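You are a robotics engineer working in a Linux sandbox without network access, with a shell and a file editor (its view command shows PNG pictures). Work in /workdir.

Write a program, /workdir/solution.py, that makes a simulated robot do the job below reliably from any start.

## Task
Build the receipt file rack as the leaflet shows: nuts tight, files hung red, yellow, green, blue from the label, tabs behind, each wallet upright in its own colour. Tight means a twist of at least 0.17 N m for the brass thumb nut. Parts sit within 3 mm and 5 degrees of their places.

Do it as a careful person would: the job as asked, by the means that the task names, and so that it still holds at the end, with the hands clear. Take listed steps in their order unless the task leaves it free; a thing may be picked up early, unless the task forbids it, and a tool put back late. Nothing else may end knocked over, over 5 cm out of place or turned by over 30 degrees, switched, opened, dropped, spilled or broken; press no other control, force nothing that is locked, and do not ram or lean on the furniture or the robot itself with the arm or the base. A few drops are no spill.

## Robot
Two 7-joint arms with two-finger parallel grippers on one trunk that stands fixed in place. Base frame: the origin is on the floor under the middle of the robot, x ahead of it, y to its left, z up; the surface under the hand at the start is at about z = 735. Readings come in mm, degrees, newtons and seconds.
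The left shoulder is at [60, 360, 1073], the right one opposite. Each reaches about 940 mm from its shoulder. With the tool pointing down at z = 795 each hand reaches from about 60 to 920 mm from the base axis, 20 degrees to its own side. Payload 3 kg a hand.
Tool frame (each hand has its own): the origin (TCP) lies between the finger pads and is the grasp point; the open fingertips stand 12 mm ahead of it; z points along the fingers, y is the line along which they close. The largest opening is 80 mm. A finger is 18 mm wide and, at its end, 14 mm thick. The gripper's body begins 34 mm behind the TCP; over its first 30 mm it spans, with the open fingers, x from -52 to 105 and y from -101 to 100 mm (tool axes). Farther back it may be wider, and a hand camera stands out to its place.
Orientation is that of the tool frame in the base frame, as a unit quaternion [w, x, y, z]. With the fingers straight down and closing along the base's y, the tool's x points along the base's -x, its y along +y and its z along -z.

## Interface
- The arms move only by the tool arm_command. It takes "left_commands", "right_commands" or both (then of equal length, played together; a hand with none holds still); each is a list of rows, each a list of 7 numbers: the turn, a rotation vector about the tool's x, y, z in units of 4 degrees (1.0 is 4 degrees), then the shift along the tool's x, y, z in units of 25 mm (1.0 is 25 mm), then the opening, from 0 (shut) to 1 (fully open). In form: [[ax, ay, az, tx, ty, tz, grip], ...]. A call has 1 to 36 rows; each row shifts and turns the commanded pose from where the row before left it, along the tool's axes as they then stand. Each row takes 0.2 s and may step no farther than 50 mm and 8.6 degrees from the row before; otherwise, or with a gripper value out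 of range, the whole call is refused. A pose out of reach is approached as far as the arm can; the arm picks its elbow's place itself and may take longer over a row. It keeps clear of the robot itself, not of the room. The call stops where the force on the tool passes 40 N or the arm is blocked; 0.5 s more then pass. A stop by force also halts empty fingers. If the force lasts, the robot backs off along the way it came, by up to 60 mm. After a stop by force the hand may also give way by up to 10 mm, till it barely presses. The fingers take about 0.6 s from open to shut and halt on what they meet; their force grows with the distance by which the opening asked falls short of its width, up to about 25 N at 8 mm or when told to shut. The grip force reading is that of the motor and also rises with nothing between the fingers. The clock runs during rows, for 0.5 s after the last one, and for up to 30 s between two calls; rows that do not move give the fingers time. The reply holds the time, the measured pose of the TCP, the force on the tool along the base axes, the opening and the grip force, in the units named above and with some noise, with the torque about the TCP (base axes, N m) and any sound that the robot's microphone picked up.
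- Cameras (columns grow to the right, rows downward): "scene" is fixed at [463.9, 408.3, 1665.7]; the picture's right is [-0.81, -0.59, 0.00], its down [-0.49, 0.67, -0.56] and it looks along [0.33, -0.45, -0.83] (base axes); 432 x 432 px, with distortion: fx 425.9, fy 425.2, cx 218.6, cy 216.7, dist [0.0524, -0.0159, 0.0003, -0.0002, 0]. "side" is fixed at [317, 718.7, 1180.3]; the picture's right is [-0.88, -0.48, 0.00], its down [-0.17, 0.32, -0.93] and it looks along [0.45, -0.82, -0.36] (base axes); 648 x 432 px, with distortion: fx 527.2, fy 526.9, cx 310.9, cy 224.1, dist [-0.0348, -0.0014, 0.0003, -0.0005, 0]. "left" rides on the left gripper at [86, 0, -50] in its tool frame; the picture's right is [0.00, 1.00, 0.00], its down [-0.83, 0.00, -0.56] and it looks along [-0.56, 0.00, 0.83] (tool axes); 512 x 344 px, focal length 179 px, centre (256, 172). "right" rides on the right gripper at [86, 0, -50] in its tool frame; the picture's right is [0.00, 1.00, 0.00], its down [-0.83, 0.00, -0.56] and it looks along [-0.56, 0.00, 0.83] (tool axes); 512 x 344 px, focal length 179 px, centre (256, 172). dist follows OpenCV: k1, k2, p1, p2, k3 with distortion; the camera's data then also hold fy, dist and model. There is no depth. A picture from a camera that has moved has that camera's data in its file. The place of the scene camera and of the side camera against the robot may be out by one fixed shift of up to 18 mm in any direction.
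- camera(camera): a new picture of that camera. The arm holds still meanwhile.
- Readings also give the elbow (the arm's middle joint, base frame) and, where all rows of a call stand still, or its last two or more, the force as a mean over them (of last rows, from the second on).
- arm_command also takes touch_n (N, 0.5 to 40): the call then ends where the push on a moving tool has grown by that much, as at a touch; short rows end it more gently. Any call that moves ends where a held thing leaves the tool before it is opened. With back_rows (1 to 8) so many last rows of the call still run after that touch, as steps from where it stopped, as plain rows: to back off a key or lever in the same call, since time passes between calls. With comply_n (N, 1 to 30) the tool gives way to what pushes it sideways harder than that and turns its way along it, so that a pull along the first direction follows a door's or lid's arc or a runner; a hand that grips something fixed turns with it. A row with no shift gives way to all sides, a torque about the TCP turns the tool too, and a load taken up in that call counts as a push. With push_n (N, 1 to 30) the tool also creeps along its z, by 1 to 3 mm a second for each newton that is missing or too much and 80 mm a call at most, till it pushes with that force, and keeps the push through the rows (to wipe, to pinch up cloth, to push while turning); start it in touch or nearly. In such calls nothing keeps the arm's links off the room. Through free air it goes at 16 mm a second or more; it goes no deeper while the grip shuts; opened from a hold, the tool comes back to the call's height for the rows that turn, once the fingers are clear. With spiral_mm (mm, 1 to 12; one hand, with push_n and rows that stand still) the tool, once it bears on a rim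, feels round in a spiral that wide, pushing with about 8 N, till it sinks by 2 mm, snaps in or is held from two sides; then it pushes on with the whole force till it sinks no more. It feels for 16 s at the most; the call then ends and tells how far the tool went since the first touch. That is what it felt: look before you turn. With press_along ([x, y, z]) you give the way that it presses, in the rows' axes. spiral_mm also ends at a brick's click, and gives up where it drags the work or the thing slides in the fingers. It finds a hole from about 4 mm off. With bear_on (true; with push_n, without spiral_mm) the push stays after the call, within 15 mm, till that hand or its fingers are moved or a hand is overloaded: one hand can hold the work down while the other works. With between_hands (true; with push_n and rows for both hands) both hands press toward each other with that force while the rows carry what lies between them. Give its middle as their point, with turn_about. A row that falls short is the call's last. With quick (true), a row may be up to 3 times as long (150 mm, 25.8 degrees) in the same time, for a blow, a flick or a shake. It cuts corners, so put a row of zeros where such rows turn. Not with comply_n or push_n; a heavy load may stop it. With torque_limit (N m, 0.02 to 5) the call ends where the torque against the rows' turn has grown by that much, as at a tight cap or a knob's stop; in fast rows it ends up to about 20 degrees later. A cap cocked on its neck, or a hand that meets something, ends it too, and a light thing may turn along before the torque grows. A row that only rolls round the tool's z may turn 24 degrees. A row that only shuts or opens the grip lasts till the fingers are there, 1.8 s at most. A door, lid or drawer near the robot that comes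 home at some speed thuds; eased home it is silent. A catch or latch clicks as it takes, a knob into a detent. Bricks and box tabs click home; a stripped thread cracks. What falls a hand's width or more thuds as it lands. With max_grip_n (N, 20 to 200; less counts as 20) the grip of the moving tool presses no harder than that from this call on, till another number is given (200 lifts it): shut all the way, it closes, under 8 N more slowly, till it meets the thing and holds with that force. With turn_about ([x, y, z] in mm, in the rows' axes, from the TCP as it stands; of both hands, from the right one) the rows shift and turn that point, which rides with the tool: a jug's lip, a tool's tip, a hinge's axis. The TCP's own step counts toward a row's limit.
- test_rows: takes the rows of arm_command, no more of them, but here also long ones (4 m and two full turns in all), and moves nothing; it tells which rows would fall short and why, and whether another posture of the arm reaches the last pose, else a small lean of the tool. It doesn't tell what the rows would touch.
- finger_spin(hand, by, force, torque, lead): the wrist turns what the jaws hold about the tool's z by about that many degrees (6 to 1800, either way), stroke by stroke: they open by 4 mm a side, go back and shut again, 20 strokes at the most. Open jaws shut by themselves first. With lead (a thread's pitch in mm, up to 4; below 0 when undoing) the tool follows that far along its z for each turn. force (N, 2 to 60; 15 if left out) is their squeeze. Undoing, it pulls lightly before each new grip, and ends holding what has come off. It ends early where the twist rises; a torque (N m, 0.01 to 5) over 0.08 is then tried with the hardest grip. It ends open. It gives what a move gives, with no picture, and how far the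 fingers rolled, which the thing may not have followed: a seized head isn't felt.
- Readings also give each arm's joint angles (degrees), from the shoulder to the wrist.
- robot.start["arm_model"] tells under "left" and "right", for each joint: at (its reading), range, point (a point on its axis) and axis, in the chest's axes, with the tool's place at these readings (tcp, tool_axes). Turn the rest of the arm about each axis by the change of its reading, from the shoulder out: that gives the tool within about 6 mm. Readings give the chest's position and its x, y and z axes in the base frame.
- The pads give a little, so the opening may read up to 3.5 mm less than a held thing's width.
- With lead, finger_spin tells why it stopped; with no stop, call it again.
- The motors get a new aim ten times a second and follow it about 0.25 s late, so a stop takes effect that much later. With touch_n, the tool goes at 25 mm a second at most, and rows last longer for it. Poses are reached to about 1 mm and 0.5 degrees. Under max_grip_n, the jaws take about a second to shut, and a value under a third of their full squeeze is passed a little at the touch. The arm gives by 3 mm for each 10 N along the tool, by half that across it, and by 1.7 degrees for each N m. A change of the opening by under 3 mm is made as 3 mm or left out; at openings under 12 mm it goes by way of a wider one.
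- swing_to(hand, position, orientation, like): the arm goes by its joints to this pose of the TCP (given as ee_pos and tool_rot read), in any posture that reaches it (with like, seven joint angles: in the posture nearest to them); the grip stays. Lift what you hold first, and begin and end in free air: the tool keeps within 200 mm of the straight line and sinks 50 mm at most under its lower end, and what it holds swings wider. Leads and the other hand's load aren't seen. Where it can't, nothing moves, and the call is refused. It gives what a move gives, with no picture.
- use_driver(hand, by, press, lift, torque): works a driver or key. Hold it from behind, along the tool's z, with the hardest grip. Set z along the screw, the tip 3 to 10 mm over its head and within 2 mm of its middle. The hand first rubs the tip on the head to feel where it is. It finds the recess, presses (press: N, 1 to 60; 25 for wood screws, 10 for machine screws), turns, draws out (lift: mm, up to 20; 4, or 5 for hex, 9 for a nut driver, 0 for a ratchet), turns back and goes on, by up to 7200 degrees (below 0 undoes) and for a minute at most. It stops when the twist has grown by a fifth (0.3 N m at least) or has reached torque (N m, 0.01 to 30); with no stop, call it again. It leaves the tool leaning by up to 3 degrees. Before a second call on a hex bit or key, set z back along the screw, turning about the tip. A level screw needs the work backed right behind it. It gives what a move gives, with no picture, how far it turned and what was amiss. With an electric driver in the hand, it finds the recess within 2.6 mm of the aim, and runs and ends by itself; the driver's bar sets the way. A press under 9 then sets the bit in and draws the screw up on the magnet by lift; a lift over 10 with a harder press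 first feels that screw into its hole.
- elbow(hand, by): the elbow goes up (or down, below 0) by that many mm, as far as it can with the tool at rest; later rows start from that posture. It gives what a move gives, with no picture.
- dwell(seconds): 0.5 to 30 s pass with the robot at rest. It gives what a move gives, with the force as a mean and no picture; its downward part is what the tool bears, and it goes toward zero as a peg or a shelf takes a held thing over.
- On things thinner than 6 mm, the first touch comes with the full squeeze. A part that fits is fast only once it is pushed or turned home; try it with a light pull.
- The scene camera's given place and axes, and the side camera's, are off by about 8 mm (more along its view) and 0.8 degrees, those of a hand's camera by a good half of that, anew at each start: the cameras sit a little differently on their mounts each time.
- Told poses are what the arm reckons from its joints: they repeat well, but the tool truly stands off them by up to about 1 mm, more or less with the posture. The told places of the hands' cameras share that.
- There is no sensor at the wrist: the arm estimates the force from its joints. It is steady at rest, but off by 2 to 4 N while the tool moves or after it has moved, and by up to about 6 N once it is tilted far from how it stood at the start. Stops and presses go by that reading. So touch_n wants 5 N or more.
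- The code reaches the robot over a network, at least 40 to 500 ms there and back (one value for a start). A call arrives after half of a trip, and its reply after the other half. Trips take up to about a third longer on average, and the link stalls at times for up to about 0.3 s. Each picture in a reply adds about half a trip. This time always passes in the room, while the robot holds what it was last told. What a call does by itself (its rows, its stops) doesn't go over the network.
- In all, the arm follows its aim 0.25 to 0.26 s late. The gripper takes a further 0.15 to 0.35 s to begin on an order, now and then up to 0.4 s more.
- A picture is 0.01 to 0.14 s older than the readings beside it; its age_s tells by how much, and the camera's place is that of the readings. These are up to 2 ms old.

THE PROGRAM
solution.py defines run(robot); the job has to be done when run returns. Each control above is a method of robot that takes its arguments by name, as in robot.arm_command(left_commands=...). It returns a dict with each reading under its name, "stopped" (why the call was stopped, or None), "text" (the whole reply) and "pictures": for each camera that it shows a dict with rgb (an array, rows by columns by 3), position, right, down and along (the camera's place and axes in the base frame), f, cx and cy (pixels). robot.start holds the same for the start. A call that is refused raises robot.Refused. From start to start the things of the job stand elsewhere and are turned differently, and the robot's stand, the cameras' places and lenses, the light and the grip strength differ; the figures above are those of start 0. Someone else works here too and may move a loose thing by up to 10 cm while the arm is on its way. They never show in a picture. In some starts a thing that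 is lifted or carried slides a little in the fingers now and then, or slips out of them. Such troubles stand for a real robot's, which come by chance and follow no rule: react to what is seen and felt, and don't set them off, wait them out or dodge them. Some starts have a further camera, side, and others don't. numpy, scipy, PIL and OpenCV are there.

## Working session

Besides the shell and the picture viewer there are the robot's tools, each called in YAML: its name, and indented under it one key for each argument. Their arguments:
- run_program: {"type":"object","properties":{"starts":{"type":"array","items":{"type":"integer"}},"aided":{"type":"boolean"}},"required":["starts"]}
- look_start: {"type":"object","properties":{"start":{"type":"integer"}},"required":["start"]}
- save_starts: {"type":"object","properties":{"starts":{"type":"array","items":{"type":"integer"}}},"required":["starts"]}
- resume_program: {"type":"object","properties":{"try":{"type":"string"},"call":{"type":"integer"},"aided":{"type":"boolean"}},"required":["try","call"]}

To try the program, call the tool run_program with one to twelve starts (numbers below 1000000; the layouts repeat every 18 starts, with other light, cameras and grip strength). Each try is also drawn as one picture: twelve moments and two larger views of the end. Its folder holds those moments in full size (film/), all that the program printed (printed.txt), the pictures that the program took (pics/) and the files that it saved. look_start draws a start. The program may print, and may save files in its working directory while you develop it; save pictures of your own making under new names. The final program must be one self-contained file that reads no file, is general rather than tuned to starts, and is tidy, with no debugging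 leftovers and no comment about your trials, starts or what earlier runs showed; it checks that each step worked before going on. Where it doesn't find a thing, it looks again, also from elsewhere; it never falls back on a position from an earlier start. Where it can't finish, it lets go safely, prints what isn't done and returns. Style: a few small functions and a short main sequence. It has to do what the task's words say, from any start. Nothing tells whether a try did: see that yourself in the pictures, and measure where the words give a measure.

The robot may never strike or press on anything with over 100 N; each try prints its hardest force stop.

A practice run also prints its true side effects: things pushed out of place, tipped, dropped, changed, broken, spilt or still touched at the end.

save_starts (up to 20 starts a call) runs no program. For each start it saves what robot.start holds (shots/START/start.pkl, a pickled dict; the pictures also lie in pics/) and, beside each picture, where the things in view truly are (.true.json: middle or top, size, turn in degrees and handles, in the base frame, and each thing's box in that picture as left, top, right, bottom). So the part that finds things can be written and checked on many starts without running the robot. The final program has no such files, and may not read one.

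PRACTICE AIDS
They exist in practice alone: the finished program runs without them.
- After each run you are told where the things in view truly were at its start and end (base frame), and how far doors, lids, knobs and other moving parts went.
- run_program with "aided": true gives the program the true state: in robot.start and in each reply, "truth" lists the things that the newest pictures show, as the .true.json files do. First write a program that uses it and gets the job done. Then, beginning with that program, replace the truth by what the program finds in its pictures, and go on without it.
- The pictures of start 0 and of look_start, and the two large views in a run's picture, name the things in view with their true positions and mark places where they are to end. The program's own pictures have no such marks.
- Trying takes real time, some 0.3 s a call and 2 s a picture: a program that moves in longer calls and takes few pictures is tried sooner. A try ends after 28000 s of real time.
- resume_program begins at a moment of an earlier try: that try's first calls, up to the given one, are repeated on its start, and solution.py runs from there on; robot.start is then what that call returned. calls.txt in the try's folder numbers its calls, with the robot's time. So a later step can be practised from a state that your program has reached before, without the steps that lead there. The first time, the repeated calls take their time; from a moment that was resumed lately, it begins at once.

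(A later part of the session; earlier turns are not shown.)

```bash
cd /workdir; cat src/85_strays.py; cat src/90_main.py
```

```text
# ---------------------------------------------------------------- finding a part that has slipped

FLIPS = [pose(), pose(yaw=180), pose(pitch=180), pose(roll=180)]
FLATS = [*FILES.values(), *WALLETS.values()]

# Turns about its middle that leave a part as good as it was.
TURNS = {WEIGHT: FLIPS, RAIL: FLIPS, **dict.fromkeys((POST, NUT), [pose(yaw=yaw) for yaw in range(0, 360, 15)]),
         **dict.fromkeys(FILES.values(), FLIPS[:1]), **dict.fromkeys(WALLETS.values(), FLIPS[:2])}

# What tells a part's top from its bottom: the stud, the collar, the tab and the label.
BOSSES = {POST: prism(circle(0, 3, ANY, 8)[:, :2], 13) + 13 * Z,
          NUT: prism(circle(0, 6.5, ANY, 12)[:, :2], 3.5) - 10.5 * Z,
          **{FILES[colour]: tab for colour, tab in TABS.items()},
          **dict.fromkeys(WALLETS.values(), box(53, 11, 12) - 5 * Z)}
POST_FACE = Part("post", "bright metal", box(1, 12, 152))       # a fallen post's other faces only mirror the ground


def look_from(job, arm, ideal, things):
    """A view from the free place that is nearest to an ideal one."""
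    for shift in sorted(grid((200, 25), (100, 25), (100, 25)) + (-200, 0, 100), key=np.linalg.norm):
        for stand in (hand(*ideal + shift, 0, pitch) for pitch in (0, 15)):
            way = fits(job, arm, stand, 80, things, 12) and route(job, arm, arm.aim, stand, 80, things)
            if way:
                arm.move(*way, stand)
                return arm.look()
    raise Trouble("no place is free to look from")


def survey(job, point, rise, *more):
    """Three views of a point from about that high above it, with known parts of a like colour masked."""
    arm, things = job.use(job.left if point[1] > job.kit[1, 3] else job.right), np.array([*obstacles(job), *more])
    arm.grip = 80.
    views = [look_from(job, arm, point + vec(-back, aside, 0) * (20 + rise / 4) + (20, 0, rise), things)
             for back, aside in ((0, -1), (1.2, 0), (0, 1))]
    alike = (job.part.colour, "yellow") if job.part is NUT else (job.part.colour,)
    for view in views:
        view.blocks = [(part.bulk, T) for part, T in job.others() if part.colour in alike]
        view.blocks += [(LEAFLET, job.kit), (TABLE_FRONT, job.kit), (LABEL, job.base)] * ("metal" in alike)
    return views


def match(views, part, guess, radius):
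    """The pose within a radius of a guess at which a part best explains the views, and whether it does so well."""
    rng, shape, size = np.random.default_rng(0), part.shape - at(part.middle), np.ptp(part.shape, axis=(0, 1))
    likes, sharps = [view.likeness(part.colour) for view in views], [view.sharpness() for view in views]
    centre, lever = guess @ part.middle, np.sqrt(size @ size - size ** 2)[::-1] / 115
    spots = (*at(centre)[:2], MAT + 90) + grid((radius, radius / 50), (radius, radius / 50), (96, 4))
    chance = np.prod([view.pick(like, spots) for view, like in zip(views, likes)], 0).astype(float) ** 2 + 1e-12
    T = np.tile(centre, (40000, 1, 1))
    T[1:, :3, 3] = rng.choice(spots, len(T) - 1, p=chance / chance.sum())
    T[10000:, :3, :3] = Rotation.random(len(T) - 10000, rng).as_matrix()
    for step in np.geomspace(min(12, size.max() / 8), .7, 16):
        full, plain = np.mean([fill(view, like, shape, T, max(2, step), 3) for view, like in zip(views, likes)], 0)
        edged = np.mean([np.subtract(*fill(view, sharp, shape, T, 0, 3)) for view, sharp in zip(views, sharps)], 0)
        corners = spread(T, shape.reshape(-1, 3))
        beyond = np.maximum((500, -2000, MAT - 12) - corners, corners - (950, 2000, 1100)).clip(0).max((1, 2))
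        order = np.argsort(beyond / 20 + .4 * np.abs(T[:, 2, :3]).sum(1) - full - plain - 2 * full * edged
                           + np.linalg.norm(T[:, :2, 3] - at(centre)[:2], axis=1) / 1000)
        kept, plain = T[order[:max(10, int(step * 20))]], plain[order[0]]
        noise = 2 * step * rng.standard_normal((1500, 6)) * rng.random((1500, 6)) ** 2 / np.r_[1, 1, 1, lever]
        T = np.concatenate([kept, rng.choice(kept, len(noise)) @ poses(noise)])
    T, edges = kept[0], [outline(shape, kept[0], view) for view in views]
    x, share = fit(views, lambda x, view: placed(edges[views.index(view)], T @ pose(*x)),
                   np.r_[2, 2, 2, np.minimum(2 / lever, 2)], (3, 2, 1.5))
    note("match", part.name, [view.call for view in views], six(T @ pose(*x)), full[order[0]], plain, share)  #dev
    return T @ pose(*x) @ inv(part.middle), plain > .4 and share > .45


def middle_of(job):
    return at(job.loose @ job.part.middle)


def variants(part, T, turns):
    return [T @ part.middle @ turn @ inv(part.middle) for turn in turns]


def face_up(T):
    """The pose of a fallen post, rolled about its length till its x points up."""
    return T @ pose(yaw=np.degrees(np.arctan2(T[2, 1], T[2, 0])))


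def hunt(job, aside):
    """Finds the part in work, however it lies, about where it was last or aside from there."""
    def shown(T, *shapes):
        return np.mean([support(view, outline(shape, T, view), T[None]) for view in views[:3] for shape in shapes])

    def unlikely(T):
        moves = np.linalg.norm((apply(T, part.shape[1]) - apply(job.loose, part.shape[1]))[:, :2], axis=1).mean()
        if part not in BOSSES:
            return moves
        if part is NUT and abs(T[2, 2]) > .9:
            return np.abs(obstacles(job)[..., 2].max((1, 2)) - apply(T, (0, 0, -7))[2] + 7).min()
        if part in FILES.values():
            moves += 80 * T[2, 1] - 2000 * shown(T, *HOOKS)     # a tab that does not show lies underneath
        return moves + 500 * (T[2, 2] < -.9) - 2000 * shown(T, BOSSES[part])

    part, views = job.part, survey(job, vec(*middle_of(job)[:2], MAT + 30) + aside, 250)
    T, found = match(views, part, moved(job.loose, aside), 200)
    if found and part in (POST, NUT):
        views = survey(job, at(T @ part.middle), 70, apply(T, part.bulk)) + views
        if part is POST and abs(T[2, 2]) < .65:
            T, found = match(views, POST_FACE, face_up(T) @ pose(6), 50)
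            T = face_up(T) @ pose(-6)
        else:
            T, found = match(views, part, T, 25)
    if found:
        note("flips", vec(*map(unlikely, variants(part, T, FLIPS))))  #dev
        T = min(variants(part, T, FLIPS), key=unlikely)
        job.loose = min(variants(part, T, TURNS[part]), key=lambda T: angle(T, job.origin))
        note("hunted", part.name, six(job.loose), tilt_of(job.loose))  #dev
    return found


# ---------------------------------------------------------------- putting a part that has slipped to rights

BENCH = pose(-188, -270, -22)       # a free place on the mat

# Where a part may be pinched. A file is taken by one wall, since it cannot bear a grip across both.
FILE_WALLS = [*(block((-118, 118), (y - 1, y + 1), (-125, 0)) for y in (-14, 14)),
              *(block((x - 1, x + 1), (-15, 15), (-125, -20)) for x in (-91, 91))]
HANDLES = {WEIGHT: [(x, 0, -6) for x in (0, -25, 25)], RAIL: [(x, 0, 0) for x in range(-60, 61, 30)],
           POST: [(0, 0, z) for z in range(-12, -150, -32)], NUT: [(0, 0, 0), (0, 0, -5)],
           **{part: [on_tab(colour), *((x, y, -8) for x in (0, -30, 30, -60, 60) for y in (-14, 14))]
              for colour, part in FILES.items()},
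           **dict.fromkeys(WALLETS.values(), [(-37, 0, -8), (0, 0, 0), (37, 0, -8)]
                           + [(x, 0, z) for x in (-74, 74) for z in (-8, -40, -70, -128)])}


def resting(part, place, *turn):
    """The pose of a part that is turned in some way and rests with its middle above a place."""
    T = pose(0, 0, 0, *turn) @ inv(part.middle)
    return place @ moved(T, (0, 0, -apply(T, part.bulk)[..., 2].min()))


def homes(job):
    """Groups of poses for the part in work: first those from which it can be taken on, then the stages before."""
    part, front = job.part, job.kit @ pose(-185, 0, -14)
    if part is WEIGHT:
        return [[resting(part, job.kit @ BENCH @ pose(23))]]
    if part is RAIL:
        return [[resting(part, front @ pose(-5), 90)]]
    if part is POST:
        return [[resting(part, place, yaw, 90) for yaw in (90, -90)]
                for place in (job.kit @ BENCH, job.base @ pose(-55))]
    if part is NUT:
        return [[resting(part, job.kit @ HANDOVER @ pose(z=-14), 0, pitch) for pitch in {tilt, -tilt}]
                for tilt in (0, 25, 38, 112, 180)]
    side, pitches = (1, [(0,)]) if part in FILES.values() else (-1, [(0,), (90, -90)])
    return [[resting(part, place, yaw, pitch) for yaw in (-70, 70) for pitch in group]
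            for group in pitches for place in (job.kit @ pose(-185, 270 * side, -22), front)]


def ready(job):
    """Whether the usual steps can go on from where the part in work is."""
    part, T, things, (x, y, z) = job.part, job.loose, obstacles(job), at(inv(job.kit) @ job.loose)
    if tilt_of(T) > (12 if part is NUT else 4):
        return False
    if part is WEIGHT:
        return abs(z - 8) < 3 and x < -80 and y < -150 or distance(T, job.base @ pose(*POCKET + (0, 0, 14))) < 3
    if part is POST:
        return any(fits(job, arm, T @ POST_GRIP, 40, things) for arm in (job.left, job.right))
    if part is RAIL:
        return abs(z + 8) < 3 and abs(y) < 25 and abs(abs(yaw_of(T)) - 90) < 10
    if part is NUT:
        return x < -140 and y > -30 and len(free_turns(job, job.left, T)) > 1 or z > NUT_TOP - 4
    if abs(y) < 20 and z > FILE_TOP - 4:
        return True
    return free_grips(job, T) if part in FILES.values() else fits(job, job.right, T @ WALLET_GRIP, 28, things, -3)


def put_down(arm, way, end):
    arm.move(way[0], raised(way[1], end[2, 3] + 45), moved(end, (0, 0, 45)), step=25, turn=6)
    arm.meets(moved(end, (0, 0, -8)), 5, 2)
    arm.open(arm.width + 14)
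    arm.glide(arm.aim @ pose(z=-35))


def put_back(job, arm):
    """Gets rid of the held part: at a home if there is a way, and else on what lies below."""
    stands = [resting(POST, place, yaw) for place in (job.kit @ BENCH, job.base @ pose(-40)) for yaw in (0, -90, 90)]
    for home in stands if job.part is POST else sum(homes(job), []):
        end = holding_at(arm, home)
        way = route(job, arm, arm.aim, end, round(arm.width), obstacles(job), arm.load)
        if way and arm.follows(*way, end):
            return put_down(arm, way, end)
    try:
        arm.feel(moved(arm.aim, (0, 0, MAT - arm.aim[2, 3])))
    finally:
        arm.open(arm.width + 14)


def grips(job, group):
    """The ways to put the part at one of some homes, easiest first: the home, the part's pose and the hand's in it."""
    part, choices = job.part, []
    most, step, backs = ((120, 76), 15, (0, 4)) if part in FLATS else ((46, 46), 5, (0, 4, 8, 12))
    leans = [pose(0, 0, 0, yaw, pitch) for yaw in (0, 180) for pitch in range(-180, 180, step)]
    for home, lean in ((home, lean) for home in group for lean in leans if tilt_of(home @ lean) < most[1]):
        for T in (T for T in variants(part, job.loose, TURNS[part]) if tilt_of(T @ lean) < most[0]):
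            cost = sum(tilt_of(end) + (yaw_of(end) / 20) ** 2 for end in (T @ lean, home @ lean)) + 90 * abs(T[2, 1])
            choices += [(cost + np.linalg.norm(handle - at(part.middle)) / 6 + 2 * back, home, T,
                         moved(lean, handle) @ DOWN @ pose(z=-back)) for handle in HANDLES[part] for back in backs]
    return [choice[1:] for choice in sorted(choices, key=lambda choice: choice[0])]


def pinch(job, arm, way, T, grip):
    """Comes along the fingers to a part that lies anyhow, and takes hold."""
    arm.grip = job.part.thickness + 12
    arm.move(*way, T @ grip @ pose(z=-35), within=1.5)
    if arm.meets(T @ grip) and distance(arm.aim, T @ grip) > 3:
        raise Trouble(f"the fingers came down on the {job.part.name}")
    arm.shut(job.part.thickness, inv(T) @ arm.aim)


def solid(part, T, margin=0):
    return apply(T, swollen(part.shape if part in FLATS else part.bulk, margin))


def room_for(job, arm, T, grip, things):
    """Whether the open hand has room to come along the fingers to a grip."""
    own = apply(T, [*FILE_WALLS, BOSSES[job.part]]) if job.part in FILES.values() else [solid(job.part, T)]
    things = np.array([*things, *own])
    return all(fits(job, arm, T @ grip @ pose(z=z), job.part.thickness + 12, things) for z in (0, -18, -35))


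def transfer(job):
    """Takes the part as it lies and puts it down at the first home to which one grip leads; tells whether any did."""
    part, things, opening = job.part, obstacles(job), job.part.thickness + 12
    for group in homes(job):
        if any(distance(T, home) < 30 and angle(T, home) < 28 and (part is not NUT or tilt_of(home) > 45)
               for T in variants(part, job.loose, TURNS[part]) for home in group):
            break
        for home, T, grip in grips(job, group):
            for arm in (job.right, job.left):
                start, end = T @ grip, home @ grip
                if not (fits(job, arm, end, opening, things) and room_for(job, arm, T, grip, things)):
                    continue
                carry = route(job, arm, start, end, opening, things, inv(grip))
                everything = np.array([*things, solid(part, T)])
                way = carry and route(job, arm, arm.aim, start @ pose(z=-35), opening, everything)
                if way and arm.follows(*way, start, *carry, end):
                    note("transfer", arm.name, six(start @ DOWN), six(end @ DOWN), at(grip), carry[0][2, 3])  #dev
                    pinch(job, arm, way, T, grip)
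                    put_down(arm, carry, holding_at(arm, home))
                    return True
    return False


def slideways(job, things):
    """The shifts by which the part can be slid, best first.

    A file or wallet that lies flat has to stand out over the table's edge; anything else needs room for a grip.
    """
    def cost(shift):
        if part in FLATS and tilt_of(job.loose) > 60:
            return np.hypot(3 * (x + shift[0] - front), abs(y + shift[1]) - 250)
        room = sum(any(room_for(job, arm, moved(T, shift), grip, things) for arm in (job.left, job.right))
                   for _, T, grip in choices[::len(choices) // 120 + 1])
        return np.abs(shift) @ (.4, .8, 0) + (-100 * min(room + 3, 9) if room else x + shift[0])

    part, shifts, (x, y, _) = job.part, [], apply(inv(job.kit), middle_of(job))
    body, front = solid(part, job.loose, -2), -222 if part in FLATS else -190
    underside = body[..., 2].max() - np.ptp(part.shape, axis=(0, 1)).min() + 5
    fences = np.array([thing for thing in things if thing[..., 2].max() > underside and not collide(body, thing)])
    for way in (pose(yaw=yaw)[:3, 0] for yaw in range(0, 360, 15)):
        for shift in np.outer(range(15, 330, 12), way):
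            if collide(body + shift, fences) or x + shift[0] < front or abs(y + shift[1]) > max(400, abs(y) + 1):
                break
            shifts.append(shift)
    choices = [choice for group in homes(job)[:2 if part in FLATS else None] for choice in grips(job, group)]
    return sorted(shifts, key=cost)


def touches(job):
    """Poses in which the shut fingertips touch the part's upper face, the handiest first. A standing file has none."""
    if job.part in FILES.values() and abs(job.loose[2, 1]) < .7:
        return []
    T, half = job.loose @ job.part.middle, np.ptp(job.part.shape, axis=(0, 1)) / 2
    up = np.eye(3)[np.argmax(np.abs(T[2, :3]))]
    spots = np.unique(grid(*3 * [(1, .5)]) * np.abs(half - 16) * (1 - up), axis=0) + up * half * np.sign(T[2, :3])
    tools = [hand(*point, *turn) @ pose(z=-12.5) for point in apply(T, spots)
             for turn in grid((90, 45), (20, 20), (20, 20))]
    return sorted(tools, key=lambda tool: tilt_of(tool @ DOWN) + abs(yaw_of(tool)) / 10
                  + np.linalg.norm(at(tool) - at(T) - .3 * half.max() * X) / 2)


def slide(job):
    """Slides the part under the shut fingertips to where it is easier to take, and tells whether there was a way."""
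    things = obstacles(job)
    everything = np.array([*things, solid(job.part, job.loose)])
    starts = [(arm, tool) for tool in touches(job) for arm in (job.right, job.left)
              if fits(job, arm, moved(tool, (0, 0, 8)), 0, things, 4)]
    for shift in slideways(job, things) if starts else ():
        for arm, tool in starts[::len(starts) // 60 + 1]:
            low, high = ([moved(tool, along + rise * Z) for along in (shift, 0)] for rise in (8, 28))
            way = (low[0][0, 3] > job.kit[0, 3] - 205 and passable(job, arm, *low, 0, things, 4)
                   and passable(job, arm, *high, 0, everything, 3) and route(job, arm, arm.aim, high[0], 0, everything))
            if way and arm.follows(*way, *high, tool, low[0]):
                note("slide", arm.name, six(tool @ DOWN), shift)  #dev
                arm.grip = 0.
                arm.move(*way, *high, step=25, within=1.5)
                arm.feel(moved(tool, (0, 0, -12)), 5, 2)
                arm.press(arm.aim, 7)
                job.loose = moved(job.loose, shift)
                arm.press(moved(arm.aim, shift), 7)
                arm.glide(high[0])
                return True
    return False


def swivel(job):
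    """Turns a lying file's mouth toward the robot under the open fingertips, and tells whether there was a way."""
    arm, things, top = job.left, obstacles(job), middle_of(job) + 27 * Z
    turn = np.degrees(np.arctan2(job.loose[1, 2], -job.loose[0, 2]))
    if job.part not in FILES.values() or tilt_of(job.loose) < 60 or abs(turn) < 65:
        return False
    swept = np.array([solid(job.part, about(top, share * turn * Z) @ job.loose) for share in np.linspace(0, 1, 12)])
    start, end = (hand(*top, side * np.copysign(45, turn)) for side in (-1, 1))
    way = (not collide(swept + 20 * Z, things) and passable(job, arm, start, end, 80, things)
           and route(job, arm, arm.aim, moved(start, 15 * Z), 80, things))
    if not way:
        return False
    note("swivel", top, turn)  #dev
    arm.grip = 80.
    arm.move(*way)
    for _ in range(int(abs(turn) / 40)):
        arm.move(moved(start, 15 * Z))
        arm.feel(moved(start, -12 * Z), 5, 2)
        arm.press(arm.aim, 7)
        arm.press(moved(end, at(arm.aim) - top), 7)
        arm.glide(moved(end, 15 * Z))
    return True


def rake(job):
    """Sweeps a nut out from among the standing files with the nearest one, and tells whether it was there."""
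    arm, (x, y, z) = job.left, at(inv(job.kit) @ job.loose)
    if job.part is not NUT or x < -150 or not 137 < y < 440 or z > 10:
        return False
    files = [(part, T) for part, T in job.stock if part in FILES.values()]
    part, T = min(files, key=lambda kept: distance(kept[1], job.loose))
    grip = file_grips(part)[0] if y > 203 else moved(file_grips(part)[-1], 5 * Z)       # to keep the hand off the rail
    tool, (ahead, aside, _) = moved(T @ grip, 2 * Z), at(job.loose) - at(T)
    back, out, aside = max(0, ahead + 110), ahead - x - 55, aside - np.clip(aside, -6, 6)
    note("rake", part.name, back, out, aside)  #dev
    arm.grip = 13.
    arm.move(raised(tool, arm.aim[2, 3]), moved(tool, 40 * Z), within=1.5)
    if arm.meets(tool, 5, 5):
        raise Trouble(f"the fingers came down on the {part.name}")
    arm.open(0)
    sweep = [(0, 0), (back, 0), (back, aside), (out, aside), (0, 0)]
    arm.glide(*(moved(tool, (*shift, 2)) for shift in sweep), tool, step=8)
    arm.open(13)
    arm.glide(moved(tool, 45 * Z))
    job.loose = moved(job.loose, X * (-158 - x))
    return True


def on_bench(job):
    """Whether the post lies across the mat, with room for the hand at its top."""
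    x, y, z = apply(inv(job.kit @ BENCH), middle_of(job))
    return -24 < x < 9 and abs(y) < 70 and z < 10 and abs(job.loose[1, 2]) > .99


def erect_post(job, arm):
    """Takes the lying post near its top with the hand leaning one way, and stands it up by leaning the other way."""
    T, grip = face_up(job.loose) @ pose(yaw=180), hand(0, 0, -22, 0, 60) @ pose(z=-11.5)
    pinch(job, arm, [raised(T @ grip, 1000)], T, grip)
    end = holding_at(arm, resting(POST, job.kit @ BENCH @ pose(0, 30), -90))
    put_down(arm, (raised(arm.aim, MAT + 175), raised(end, MAT + 175)), end)


def free_hands(job):
    """Lets go of what is held and takes both hands away."""
    for arm in (job.left, job.right):
        arm.aim = arm.tool
        if arm.holding:
            put_back(job, arm)
        arm.open(min(80, arm.width + 8))
        park(arm)


def recover(job, aside):
    """Finds the part in work and makes it ready for the usual steps."""
    for _ in range(8):
        found = hunt(job, aside)
        if ready(job) and (found or not aside.any()):
            x, y, z = at(job.loose)
            job.loose = pose(x, y, job.origin[2, 3] if abs(z - job.origin[2, 3]) < 5 else z, yaw_of(job.loose))
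            return
        if not found:
            raise Trouble(f"the {job.part.name} is nowhere in sight")
        for arm in (job.left, job.right):
            park(arm)
        if job.part is POST and on_bench(job):
            erect_post(job, job.right)
        elif not (transfer(job) or swivel(job) or slide(job) or rake(job)):
            raise Trouble(f"the {job.part.name} lies where the hands cannot get at it")
        aside = 0 * aside
    raise Trouble(f"the {job.part.name} cannot be put to rights")


# ---------------------------------------------------------------- the job

def steps(job):
    """The leaflet's steps: what each is called, the part that it fits, its function and that one's arguments."""
    return [("checking the left camera", None, calibrate, job.left),
            ("checking the right camera", None, calibrate, job.right),
            ("drawing the base forward", None, draw_base),
            ("finding the parts", None, take_stock),
            ("the weight", WEIGHT, set_weight),
            ("the far left post", POST, set_post, FAR_LEFT),
            ("the near left post", POST, set_post, NEAR_LEFT),
            ("the near right post", POST, set_post, NEAR_RIGHT),
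            ("the far right post", POST, set_post, FAR_RIGHT),
            ("the right rail", RAIL, set_rail, job.right),
            ("the left rail", RAIL, set_rail, job.left),
            ("the far left nut", NUT, set_nut, FAR_LEFT),
            ("the near left nut", NUT, set_nut, NEAR_LEFT),
            ("the far right nut", NUT, set_nut, FAR_RIGHT),
            ("the near right nut", NUT, set_nut, NEAR_RIGHT),
            *((f"the {part.name}", part, set_file) for part in FILES.values()),
            *((f"the {part.name}", part, set_wallet) for part in WALLETS.values())]


def issue(job, part):
    """Takes the next part of a kind off the stock; the weight and the nuts lie loose before the rows."""
    kept = [index for index, (other, _) in enumerate(job.stock) if other is part]
    if kept:
        return job.stock.pop(kept[0])[1]
    return job.kit @ (pose(-150, -330, 8) if part is WEIGHT else pose(-170, 290, -8))


def attempt(job, name, part, step, *arguments):
    """Does a step, several times over if need be, and tells whether it worked."""
    job.part = part
    job.origin = job.loose = None if part is None else issue(job, part)
    for turn, aside in enumerate((0, 0, 0, -160, 0, 160, 0, -380, 0)):
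        try:
            if turn:
                free_hands(job)
            if turn and part is not None:
                recover(job, aside * Y)
            seat = step(job, *arguments)
            job.fitted += [(part, seat)] * (part is not None)
            return True
        except (Trouble, job.robot.Refused) as trouble:
            print(f"{name}: {trouble}")
            report(job)  #dev
    return False


def withdraw(job):
    for _ in range(4):
        try:
            return free_hands(job)
        except (Trouble, job.robot.Refused) as trouble:
            print(f"taking the hands away: {trouble}")


def run(robot):
    job = Job(robot)
    todo = steps(job)
    while todo and attempt(job, *todo[0]):
        todo.pop(0)
    withdraw(job)
    print("Not done: " + ", ".join(step[0] for step in todo) if todo else "The rack is built.")
```

```bash
cd /workdir; cat src/00_head.py src/10_arm.py; grep -h "catch" runs/0[678]*/log.txt | awk '{print}' | wc -l; grep -h " catch " runs/0[678]*/log.txt | head -5; grep -h "^catch" runs/0[678]*/log.txt | head -5
```

```text
"""Builds the receipt file rack: weight, posts, rails, nuts, files, wallets.

Lengths are in mm and angles in degrees. Every part is found by fitting its edges to pictures of
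the hand cameras, which are calibrated on the rack's base at the start.
"""
from functools import lru_cache

import cv2
import numpy as np
from scipy.spatial.transform import Rotation

X, Y, Z = np.eye(3)


class Trouble(Exception):
    """A step did not work."""


# ---------------------------------------------------------------- poses

def vec(*values):
    return np.array(values, float)


def unit(v):
    return v / np.maximum(np.linalg.norm(v, axis=-1, keepdims=True), 1e-9)


def pose(x=0., y=0., z=0., yaw=0., pitch=0., roll=0.):
    """A 4 x 4 pose. A positive pitch swings what hangs below it forward, a roll to the left."""
    T = np.eye(4)
    T[:3, :3] = Rotation.from_euler("ZYX", [yaw, -pitch, roll], degrees=True).as_matrix()
    T[:3, 3] = x, y, z
    return T


DOWN = np.diag([-1., 1., -1., 1.])      # fingers down, hand camera toward the robot
inv = np.linalg.inv


def at(T):
    return T[:3, 3].copy()


def moved(T, shift):
    return pose(*shift) @ T


def apply(T, points):
    return np.asarray(points, float) @ T[:3, :3].T + T[:3, 3]


def turn_of(T):
    return Rotation.from_matrix(T[:3, :3]).as_rotvec(degrees=True)


def angle(A, B):
    return np.linalg.norm(turn_of(inv(A) @ B))


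def tilt_of(T):
    return np.degrees(np.arccos(np.clip(T[2, 2], -1, 1)))


def yaw_of(T):
    return np.degrees(np.arctan2(-T[0, 1], T[1, 1]))


def about(point, turn):
    """The motion that turns things about a point by a rotation vector."""
    T = np.eye(4)
    T[:3, :3] = Rotation.from_rotvec(turn, degrees=True).as_matrix()
    return pose(*point) @ T @ pose(*-np.asarray(point))


def numbers(T):
    """The six numbers from which pose builds T."""
    return np.r_[at(T), Rotation.from_matrix(T[:3, :3]).as_euler("ZYX", degrees=True) * (1, -1, 1)]


def hand(*place):
    return pose(*place) @ DOWN


def blend(A, B, share):
    """A tool pose on the way from A to B, on which the hand never turns its back to the robot."""
    if angle(A, B) < 45:
        return pose(*share * (at(B) - at(A))) @ about(at(A), share * turn_of(B @ inv(A))) @ A
    return hand(*(1 - share) * numbers(A @ DOWN) + share * numbers(B @ DOWN))


def raised(T, height):
    return moved(T, (0, 0, max(0, height - T[2, 3])))


def distance(A, B):
    return np.linalg.norm(at(A) - at(B))


def shifted_to(T, x, y):
    return moved(T, (x - T[0, 3], y - T[1, 3], 0))


# ---------------------------------------------------------------- arms

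STRETCH = 719.          # shoulder to wrist, with the elbow straight


class Arm:
    """One arm with its gripper and hand camera."""

    def __init__(self, job, robot, name):
        self.job, self.robot, self.name, self.side = job, robot, name, 1 if name == "left" else -1
        self.shoulder = vec(*robot.start["chest position"]) + robot.start["arm_model"][name]["point"][0]
        self.mount, self.bias, self.white = np.zeros(6), np.zeros(3), np.ones(3)
        self.read(robot.start)
        self.aim, self.grip, self.holding = self.tool, min(self.width, 80.), False

    def read(self, reply):
        w, x, y, z = reply[self.name + "_tool_rot"]
        self.tool = pose(*reply[self.name + "_ee_pos"] - self.bias)
        self.tool[:3, :3] = Rotation.from_quat([x, y, z, w]).as_matrix()
        self.width = reply[self.name + "_gripper_width"]
        self.force = vec(*reply[self.name + "_wrist_force"])
        self.torque = vec(*reply[self.name + "_ft_torque"])
        self.joints, self.elbow = reply[self.name + "_joint angles"], reply[self.name + "_elbow"]

    def slack(self, T):
        """By how much the wrist stays within the arm's stretch at this tool pose."""
        wrist = at(T) - 207 * T[:3, 2] - self.shoulder
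        along = wrist @ T[:3, 2]
        return STRETCH - np.hypot(along, np.sqrt(wrist @ wrist - along ** 2) - 88)

    def rows(self, targets, step=40., turn=8.):
        """Rows that lead through the targets, in the whole tenths in which the arm takes them."""
        rows = []
        for target in targets:
            start = self.aim
            sweep = angle(start, target)
            if sweep >= 45:
                sweep = np.abs(numbers(target @ DOWN) - numbers(start @ DOWN))[3:].sum()
            count = np.ceil(max(1, distance(start, target) / step, sweep / turn))
            for share in np.arange(1, count + 1) / count:
                change = inv(self.aim) @ blend(start, target, share)
                spin, shift = turn_of(change).round(1), at(change).round(1)
                rows.append([*(spin / 4).tolist(), *(shift / 25).tolist(), self.grip / 80])
                self.aim = self.aim @ pose(*shift) @ about((0, 0, 0), spin)
        return rows

    def follows(self, *targets):
        """Asks the robot whether the arm can go along a path."""
        aim, rows = self.aim, self.rows(targets, 300, 30)
        self.aim = aim
        text = self.robot.test_rows(**{self.name + "_commands": rows[:36]})["text"]
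        note("test", len(rows), text[:300])  #dev
        return "short by" not in text

    def send(self, rows, **options):
        """Plays rows and tells whether they were stopped."""
        for first in range(0, len(rows), 36):
            reply = self.robot.arm_command(**{self.name + "_commands": rows[first:first + 36]}, **options)
            self.read(reply)
            short = "short by" in reply["text"]
            if reply["stopped"] or short:
                self.aim = self.tool
            if self.holding and (self.width < self.holding / 3 or "left the tool" in str(reply["stopped"])):
                self.part_with()
                note("LOST", self.job.part.name, six(self.job.loose), self.width, "after", self.robot.last["time_s"] - self.since, at(self.tool) - self.whence)  #dev
                raise Trouble(f"the {self.job.part.name} slipped out of the fingers")
            if short:
                raise Trouble(f"the {self.name} arm cannot reach that far")
            if reply["stopped"]:
                return True
        return False

    def glide(self, *targets, step=40., turn=8.):
        """Commands a path. A turn of the hand swings the elbow out, so that is lifted when it nears the wall."""
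        rows = self.rows(targets, step, turn)
        while rows:
            swings = np.cumsum([10 * np.linalg.norm(row[:3]) for row in rows])
            count = max(1, np.sum(swings < self.job.elbow_room(self)))
            if self.send(rows[:count]):
                raise Trouble(f"the {self.name} hand met something on its way")
            if self.job.elbow_room(self) < 40:
                self.read(self.robot.elbow(hand=self.name, by=150))
                note("elbow", self.elbow, self.joints, at(self.tool), self.robot.last["text"][-200:])  #dev
            rows = rows[count:]

    def move(self, *targets, step=40., turn=8., within=3.):
        """Goes along a path that ends in free air, and makes up for what the hand is off at the end."""
        self.glide(*targets, step=step, turn=turn)
        error = inv(self.aim) @ self.tool
        if max(np.linalg.norm(at(error)), 2.5 * np.linalg.norm(turn_of(error))) > within:
            self.aim = self.tool
            self.glide(targets[-1])

    def swing(self, target, like=(0, -20, 0, 145, 0, 55, 0)):
        """Goes to a pose by the joints, and leaves them in a given posture."""
        x, y, z, w = Rotation.from_matrix(target[:3, :3]).as_quat().tolist()
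        self.read(self.robot.swing_to(hand=self.name, position=(at(target) + self.bias).tolist(),
                                      orientation=[w, x, y, z], like=list(like)))
        self.aim = self.tool
        note("swing", self.name, at(self.tool) - at(target), angle(self.tool, target), self.joints)  #dev

    def feel(self, target, force=5., step=3.):
        """Moves slowly and tells whether the hand touched something."""
        start = self.aim
        touched = self.send(self.rows([target], step), touch_n=force)
        if touched:
            way = at(target) - at(start)
            self.aim = blend(start, target, (at(self.tool) - at(start)) @ way / (way @ way + 1e-9))
        return touched

    def meets(self, target, force=5., step=3.):
        """Like feel, but a touch has to be borne out by a second one, as the force is noisy while the arm moves."""
        return self.feel(target, force, step) and self.feel(target, force, step)

    def press(self, target, force, way=-Z, step=4., **options):
        """Moves while it pushes one way with a force."""
        along = (way @ self.aim[:3, :3]).tolist()
        self.send(self.rows(4 * [target], step), push_n=force, press_along=along, **options)
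        self.aim = moved(self.aim, way * ((at(self.tool) - at(self.aim)) @ way))

    def part_with(self):
        """Notes where the held part leaves the fingers."""
        if self.holding:
            self.job.loose, self.holding = self.tool @ self.load, False

    def open(self, width):
        self.part_with()
        self.grip = float(width)
        self.send(self.rows([self.aim]))

    def shut(self, thickness, grip):
        """Takes hold of a part of about that thickness, with the hand at grip in the part's frame."""
        self.open(0)
        if not max(thickness - 4, .3) < self.width < thickness + 2.5:
            raise Trouble(f"the grip closed to {self.width} mm on a part of {thickness:.0f} mm")
        self.holding, self.load = self.width, inv(grip)
        self.since, self.whence = self.robot.last["time_s"], at(self.tool)  #dev

    def look(self):
        self.send(self.rows([self.aim]))
        picture = self.robot.camera(camera=self.name)["pictures"][self.name]
        picture["position"] = picture["position"] - self.bias
        self.view = View(picture, self.mount, self.white, self.tool, self.width)
        return self.view


341
[319] catch 316 319 [-0.3  0.   3.6] 10.21 4.33
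[397] catch 394 397 [0.1 0.5 5.4] 18.58 28.65
[411] catch 408 411 [-0.5  1.   5. ] 19.19 34.57
[421] catch 418 421 [-0.1  0.3  4.4] 21.01 5.31
[510] catch 507 510 [-0.4 -0.4  3.8] 20.06 9.7
```

```bash
cd /workdir; grep -n "" runs/080_start166/log.txt | cut -c1-220 | sed -n 14,90p
```

```text
14:[63] locate blue file 63 [795.3  302.94 869.    -0.16] 0.79 0.73
15:[66] locate green file 66 [794.3  171.42 869.    -0.07] 0.76 0.74
16:[69] locate yellow file 69 [795.53 369.1  869.    -0.04] 0.68 0.63
17:[72] locate red file 72 [795.23 236.39 869.    -0.02] 0.82 0.88
18:[74] swing left [ 0.4 -0.3  0.1] 0.26 [0.6, -19.9, 0.8, 144.7, 0.1, 55.1, 1.3]
19:[78] locate green wallet 78 [ 810.2  -280.63  880.      0.08] 0.49 0.66
20:[81] locate red wallet 81 [ 808.05 -334.    880.     -0.56] 0.59 0.76
21:[84] locate blue wallet 84 [ 810.24 -385.02  880.     -0.05] 0.61 0.83
22:[87] locate yellow wallet 87 [ 807.63 -436.58  880.     -1.03] 0.59 0.76
23:[88] == checkpoint 3 call 88 t 110.2
24:[91] base 91 [771.29 -35.85 765.99  -0.28] 1.0
25:[95] locate weight 95 [ 644.75 -433.74  774.     64.41] 0.99 0.88
26:[99] locate weight 99 [ 644.39 -433.19  774.     64.69] 1.0 0.95
27:[101]   r 12 touch_n=5 at [ 644.01 -432.19  788.67] err [-0.37  0.95  8.97] [0.1 0.1 0. ] f [-0.6 -1.3  1.8] t [ 0.2  -0.05  0.06] w 0.0 row 10 (right hand): TOUCH; the commanded pose now lies on t
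28:[102]   r 4 push_n=18 at [ 644.41 -432.19  788.67] err [ 0.03  0.98 -0.  ] [-0.  -0.2  0. ] f [-8.9 -0.4 20.1] t [0.23 0.08 0.06] w 0.0 
29:[103]   r 13 push_n=18 at [ 617.51 -414.19  788.67] err [ 3.68 -3.02  0.02] [-0.2 -0.9 -0.2] f [ 5.4 -4.7 18.9] t [-0.03 -0.2  -0.19] w 0.0 
30:[110] locate weight 110 [ 629.02 -422.68  774.     64.94] 0.97 0.94
31:[116] locate weight 116 [ 629.22 -422.94  774.     65.02] 1.0 0.97
32:[118]   r 12 touch_n=5 at [ 629.01 -423.29  788.77] err [-0.18 -0.33  9.12] [-0.   0.1 -0.3] f [ 0.4 -2.3  1.3] t [ 0.1   0.19 -0.08] w 0.0 row 10 (right hand): TOUCH; the commanded pose now lies on t
33:[119]   r 4 push_n=18 at [ 629.31 -423.39  788.67] err [ 0.08 -0.45 -0.1 ] [-0.1 -0.2 -0.1] f [-6.6 -1.3 19. ] t [ 0.16  0.15 -0.06] w 0.0 
34:[120]   r 8 push_n=18 at [ 617.91 -414.49  788.37] err [ 3.81 -2.85 -0.31] [-0.2 -0.8 -0.4] f [ 3.6 -5.8 17.8] t [ 0.28 -0.16 -0.31] w 0.0 
35:[124] elbow [236.9, -440.0, 1335.2] [-34.9, 22.8, 25.8, 128.9, 26.5, 27.2, -99.4] [ 613.61 -421.49  853.17] 36.9, -440.0, 1335.2]
36:right hand out of reach, approached as far as the arm can: row 1
37:chest position: [-0.1, 0.0, 1073.0]
38:chest axes: [[1.0, 0.0, 0.0001], [0.0, 1.0, -0.0001], [-0.0001, 0.0001, 1.0]]
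39:[128] locate weight 128 [ 618.78 -414.11  774.     70.1 ] 0.97 0.9
40:[130]   r 5 touch_n=5 at [ 616.11 -422.19  771.27] err [ 0.07 -0.56 -0.72] [0.1 0.4 0.1] f [-2.6  0.   0.8] t [ 0.08 -0.33 -0.18] w 79.6 
41:[136] sight weight 136 [-0.14  0.2   0.82 -0.06  0.44 -0.22] 0.84
42:[139]   r 3 touch_n=5.0 at [799.41 -42.09 794.97] err [ 0.13 -0.03 -0.42] [0.2 0.1 0.2] f [-3.6 -1.3 -2.5] t [ 0.05 -0.18 -0.21] w 50.0 
43:[141]   r 10 touch_n=8 at [800.91 -45.59 784.17] err [ 1.47 -1.02  0.53] [ 0.1  0.2 -0.1] f [ 1.9  0.4 -1. ] t [-0.04 -0.22 -0.06] w 50.0 
44:[146]   r 12 touch_n=5 at [796.91 -36.59 800.57] err [ 0.57 -0.59 15.26] [ 0.1  0.3 -0.1] f [ 0.2 -0.2  0.8] t [ 0.13 -0.09 -0.04] w 0.0 row 6 (right hand): TOUCH; the commanded pose now lies on th
45:[146] weight high 6.22
46:[147] the weight: the weight does not lie flat in its pocket
47:[147]   where set_weight:941 <- attempt:1900
48:[147] REPORT left [ 480.  350. 1040.   -0.    0.    0.] False
49:[147] REPORT right [796. -36. 840.  -0.  20.   0.] False
50:[148] TRUTH []
51:[152] swing right [ 0.21 -0.09  0.07] 0.4 [0.5, -20.0, 0.8, 144.8, 0.5, 55.0, 1.2]
52:[162] match weight [156, 159, 162] [806.54 -35.32 760.89  90.     2.07 -19.24] 1.0 0.92 0.76
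53:[162] flips [ 10.23 139.05 129.96  48.63]
54:[162] hunted weight [801.6  -35.83 775.05  90.     2.07 -19.24] 19.35
55:[164] swing right [-0.29 -0.19  0.17] 0.11 [1.4, -20.1, 0.1, 144.8, 0.0, 55.2, 1.5]
56:[165] test 7 every row is in reach
57:[165] slide right [801.6  -60.31 786.66   0.    -0.     0.  ] [-135.    0.    0.]
58:[167]   r 20 touch_n=5 at [802.01 -59.49 791.87] err [ 0.4   0.81 17.21] [-0.1  0.2 -0.2] f [-0.4  0.   2.7] t [ 0.11 -0.21 -0.11] w 0.0 row 13 (right hand): TOUCH; the commanded pose now lies on t
59:[168]   r 4 push_n=7 at [802.51 -59.39 791.87] err [ 0.91  0.91 -0.  ] [ 0.   0.1 -0.2] f [-3.9 -1.6  7.5] t [ 0.11 -0.19 -0.06] w 0.0 
60:[170]   r 37 push_n=7 at [668.01 -59.39 777.77] err [  1.41   0.91 -14.1 ] [ 0.  -0.2  0.1] f [ 3.5 -1.3  6.9] t [ 0.01  0.11 -0.23] w 0.0 
61:[174] swing right [ 0.01 -0.09 -0.53] 0.28 [2.4, -19.9, -1.0, 144.7, -0.2, 55.3, 1.4]
62:[183] match weight [177, 180, 183] [804.71 -37.4  768.99  90.9    1.44  25.74] 0.96 0.93 0.77
63:[183] flips [121.74 181.28 187.19 134.79]
64:[183] hunted weight [811.23 -37.64 782.5  -89.1   -1.44 -25.74] 25.78
65:[185] swing left [ 0.5 -0.1 -0.2] 0.26 [0.6, -19.9, 0.8, 144.7, 0.1, 55.2, 1.3]
66:[186] test 7 every row is in reach
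67:[186] slide right [806.96 -37.64 794.25   0.    20.     0.  ] [-189.66 -109.5     0.  ]
68:[189]   r 20 touch_n=5 at [807.21 -37.09 794.07] err [ 0.26  0.58 11.85] [ 0.3 -0.   0.2] f [ 0.7 -0.2  2.1] t [ 0.    0.09 -0.25] w 0.0 row 17 (right hand): TOUCH; the commanded pose now lies on t
69:[190]   r 4 push_n=7 at [807.31 -37.09 794.07] err [0.35 0.56 0.  ] [ 0.3 -0.1  0.3] f [-1.8 -1.6  8. ] t [-0.05  0.16 -0.26] w 0.0 
70:[192]   r 58 push_n=7 at [ 618.71 -146.49  762.97] err [  1.37   0.62 -31.12] [ 0.2 -0.5 -0.1] f [4.3 1.3 6.2] t [ 0.1   0.16 -0.06] w 0.0 
71:[203] match weight [197, 200, 203] [801.98 -37.32 772.57 -91.22   0.71 -23.49] 0.91 0.9 0.71
72:[203] flips [217.01 247.3  255.95 228.54]
73:[203] hunted weight [807.96 -37.27 786.33  88.78  -0.71  23.49] 23.5
74:[205] swing right [-0.19  0.41 -0.13] 0.41 [0.2, -20.0, 1.2, 144.7, 0.8, 55.2, 0.6]
75:[206] test 7 every row is in reach
76:[206] slide right [803.31 -61.66 800.92   0.    -0.     0.  ] [-183.    0.    0.]
77:[209]   r 21 touch_n=5 at [803.81 -62.49 799.57] err [ 0.5  -0.81 10.6 ] [-0.  -0.1 -0.2] f [0.3 0.2 0.4] t [-0.14  0.   -0.11] w 0.0 row 17 (right hand): TOUCH; the commanded pose now lies on t
78:[210]   r 4 push_n=7 at [803.51 -61.69 791.87] err [ 0.2  -0.03 -7.7 ] [-0.  -0.1 -0.2] f [ 0.4 -0.2  2.8] t [ 0.    0.08 -0.09] w 0.0 
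79:[212]   r 49 push_n=7 at [622.31 -61.09 769.97] err [  2.     0.55 -21.91] [-0.  -0.3 -0.2] f [3.3 0.8 6.6] t [ 0.04  0.1  -0.05] w 0.0 
80:[223] match weight [217, 220, 223] [804.85 -37.53 769.02  89.5   -0.33  23.51] 0.98 0.91 0.74
81:[223] flips [185.87 228.37 236.72 197.84]
82:[223] hunted weight [810.84 -37.51 782.78  89.5   -0.33  23.51] 23.51
83:[225] swing right [ 0.11  0.31 -0.43] 0.28 [0.9, -19.9, 0.6, 144.8, 0.1, 55.1, 1.2]
84:[226] test 7 every row is in reach
85:[226] slide right [802.37 -61.91 799.01   0.    -0.     0.  ] [-183.    0.    0.]
86:[228]   r 20 touch_n=5 at [803.11 -62.79 791.77] err [ 0.73 -0.9   4.8 ] [0.2 0.1 0.1] f [-0.9  0.7  3.1] t [ 0.09 -0.44 -0.09] w 0.0 row 20 (right hand): TOUCH; the commanded pose now lies on t
87:[229]   r 4 push_n=7 at [803.31 -62.79 791.77] err [ 0.94 -0.88  0.  ] [ 0.2  0.  -0. ] f [-3.8 -0.4  7.2] t [ 0.03 -0.37 -0.12] w 0.0 
88:[231]   r 49 push_n=7 at [620.31 -62.19 756.27] err [  0.94  -0.27 -35.49] [ 0.1  0.1 -0.5] f [0.9 0.  3.2] t [-0.1   0.25 -0.12] w 0.0 
89:[241] match weight [235, 238, 241] [804.94 -37.64 768.94  90.67   1.11  23.61] 0.98 0.92 0.82
90:[241] flips [183.06 226.12 234.42 195.08]
```

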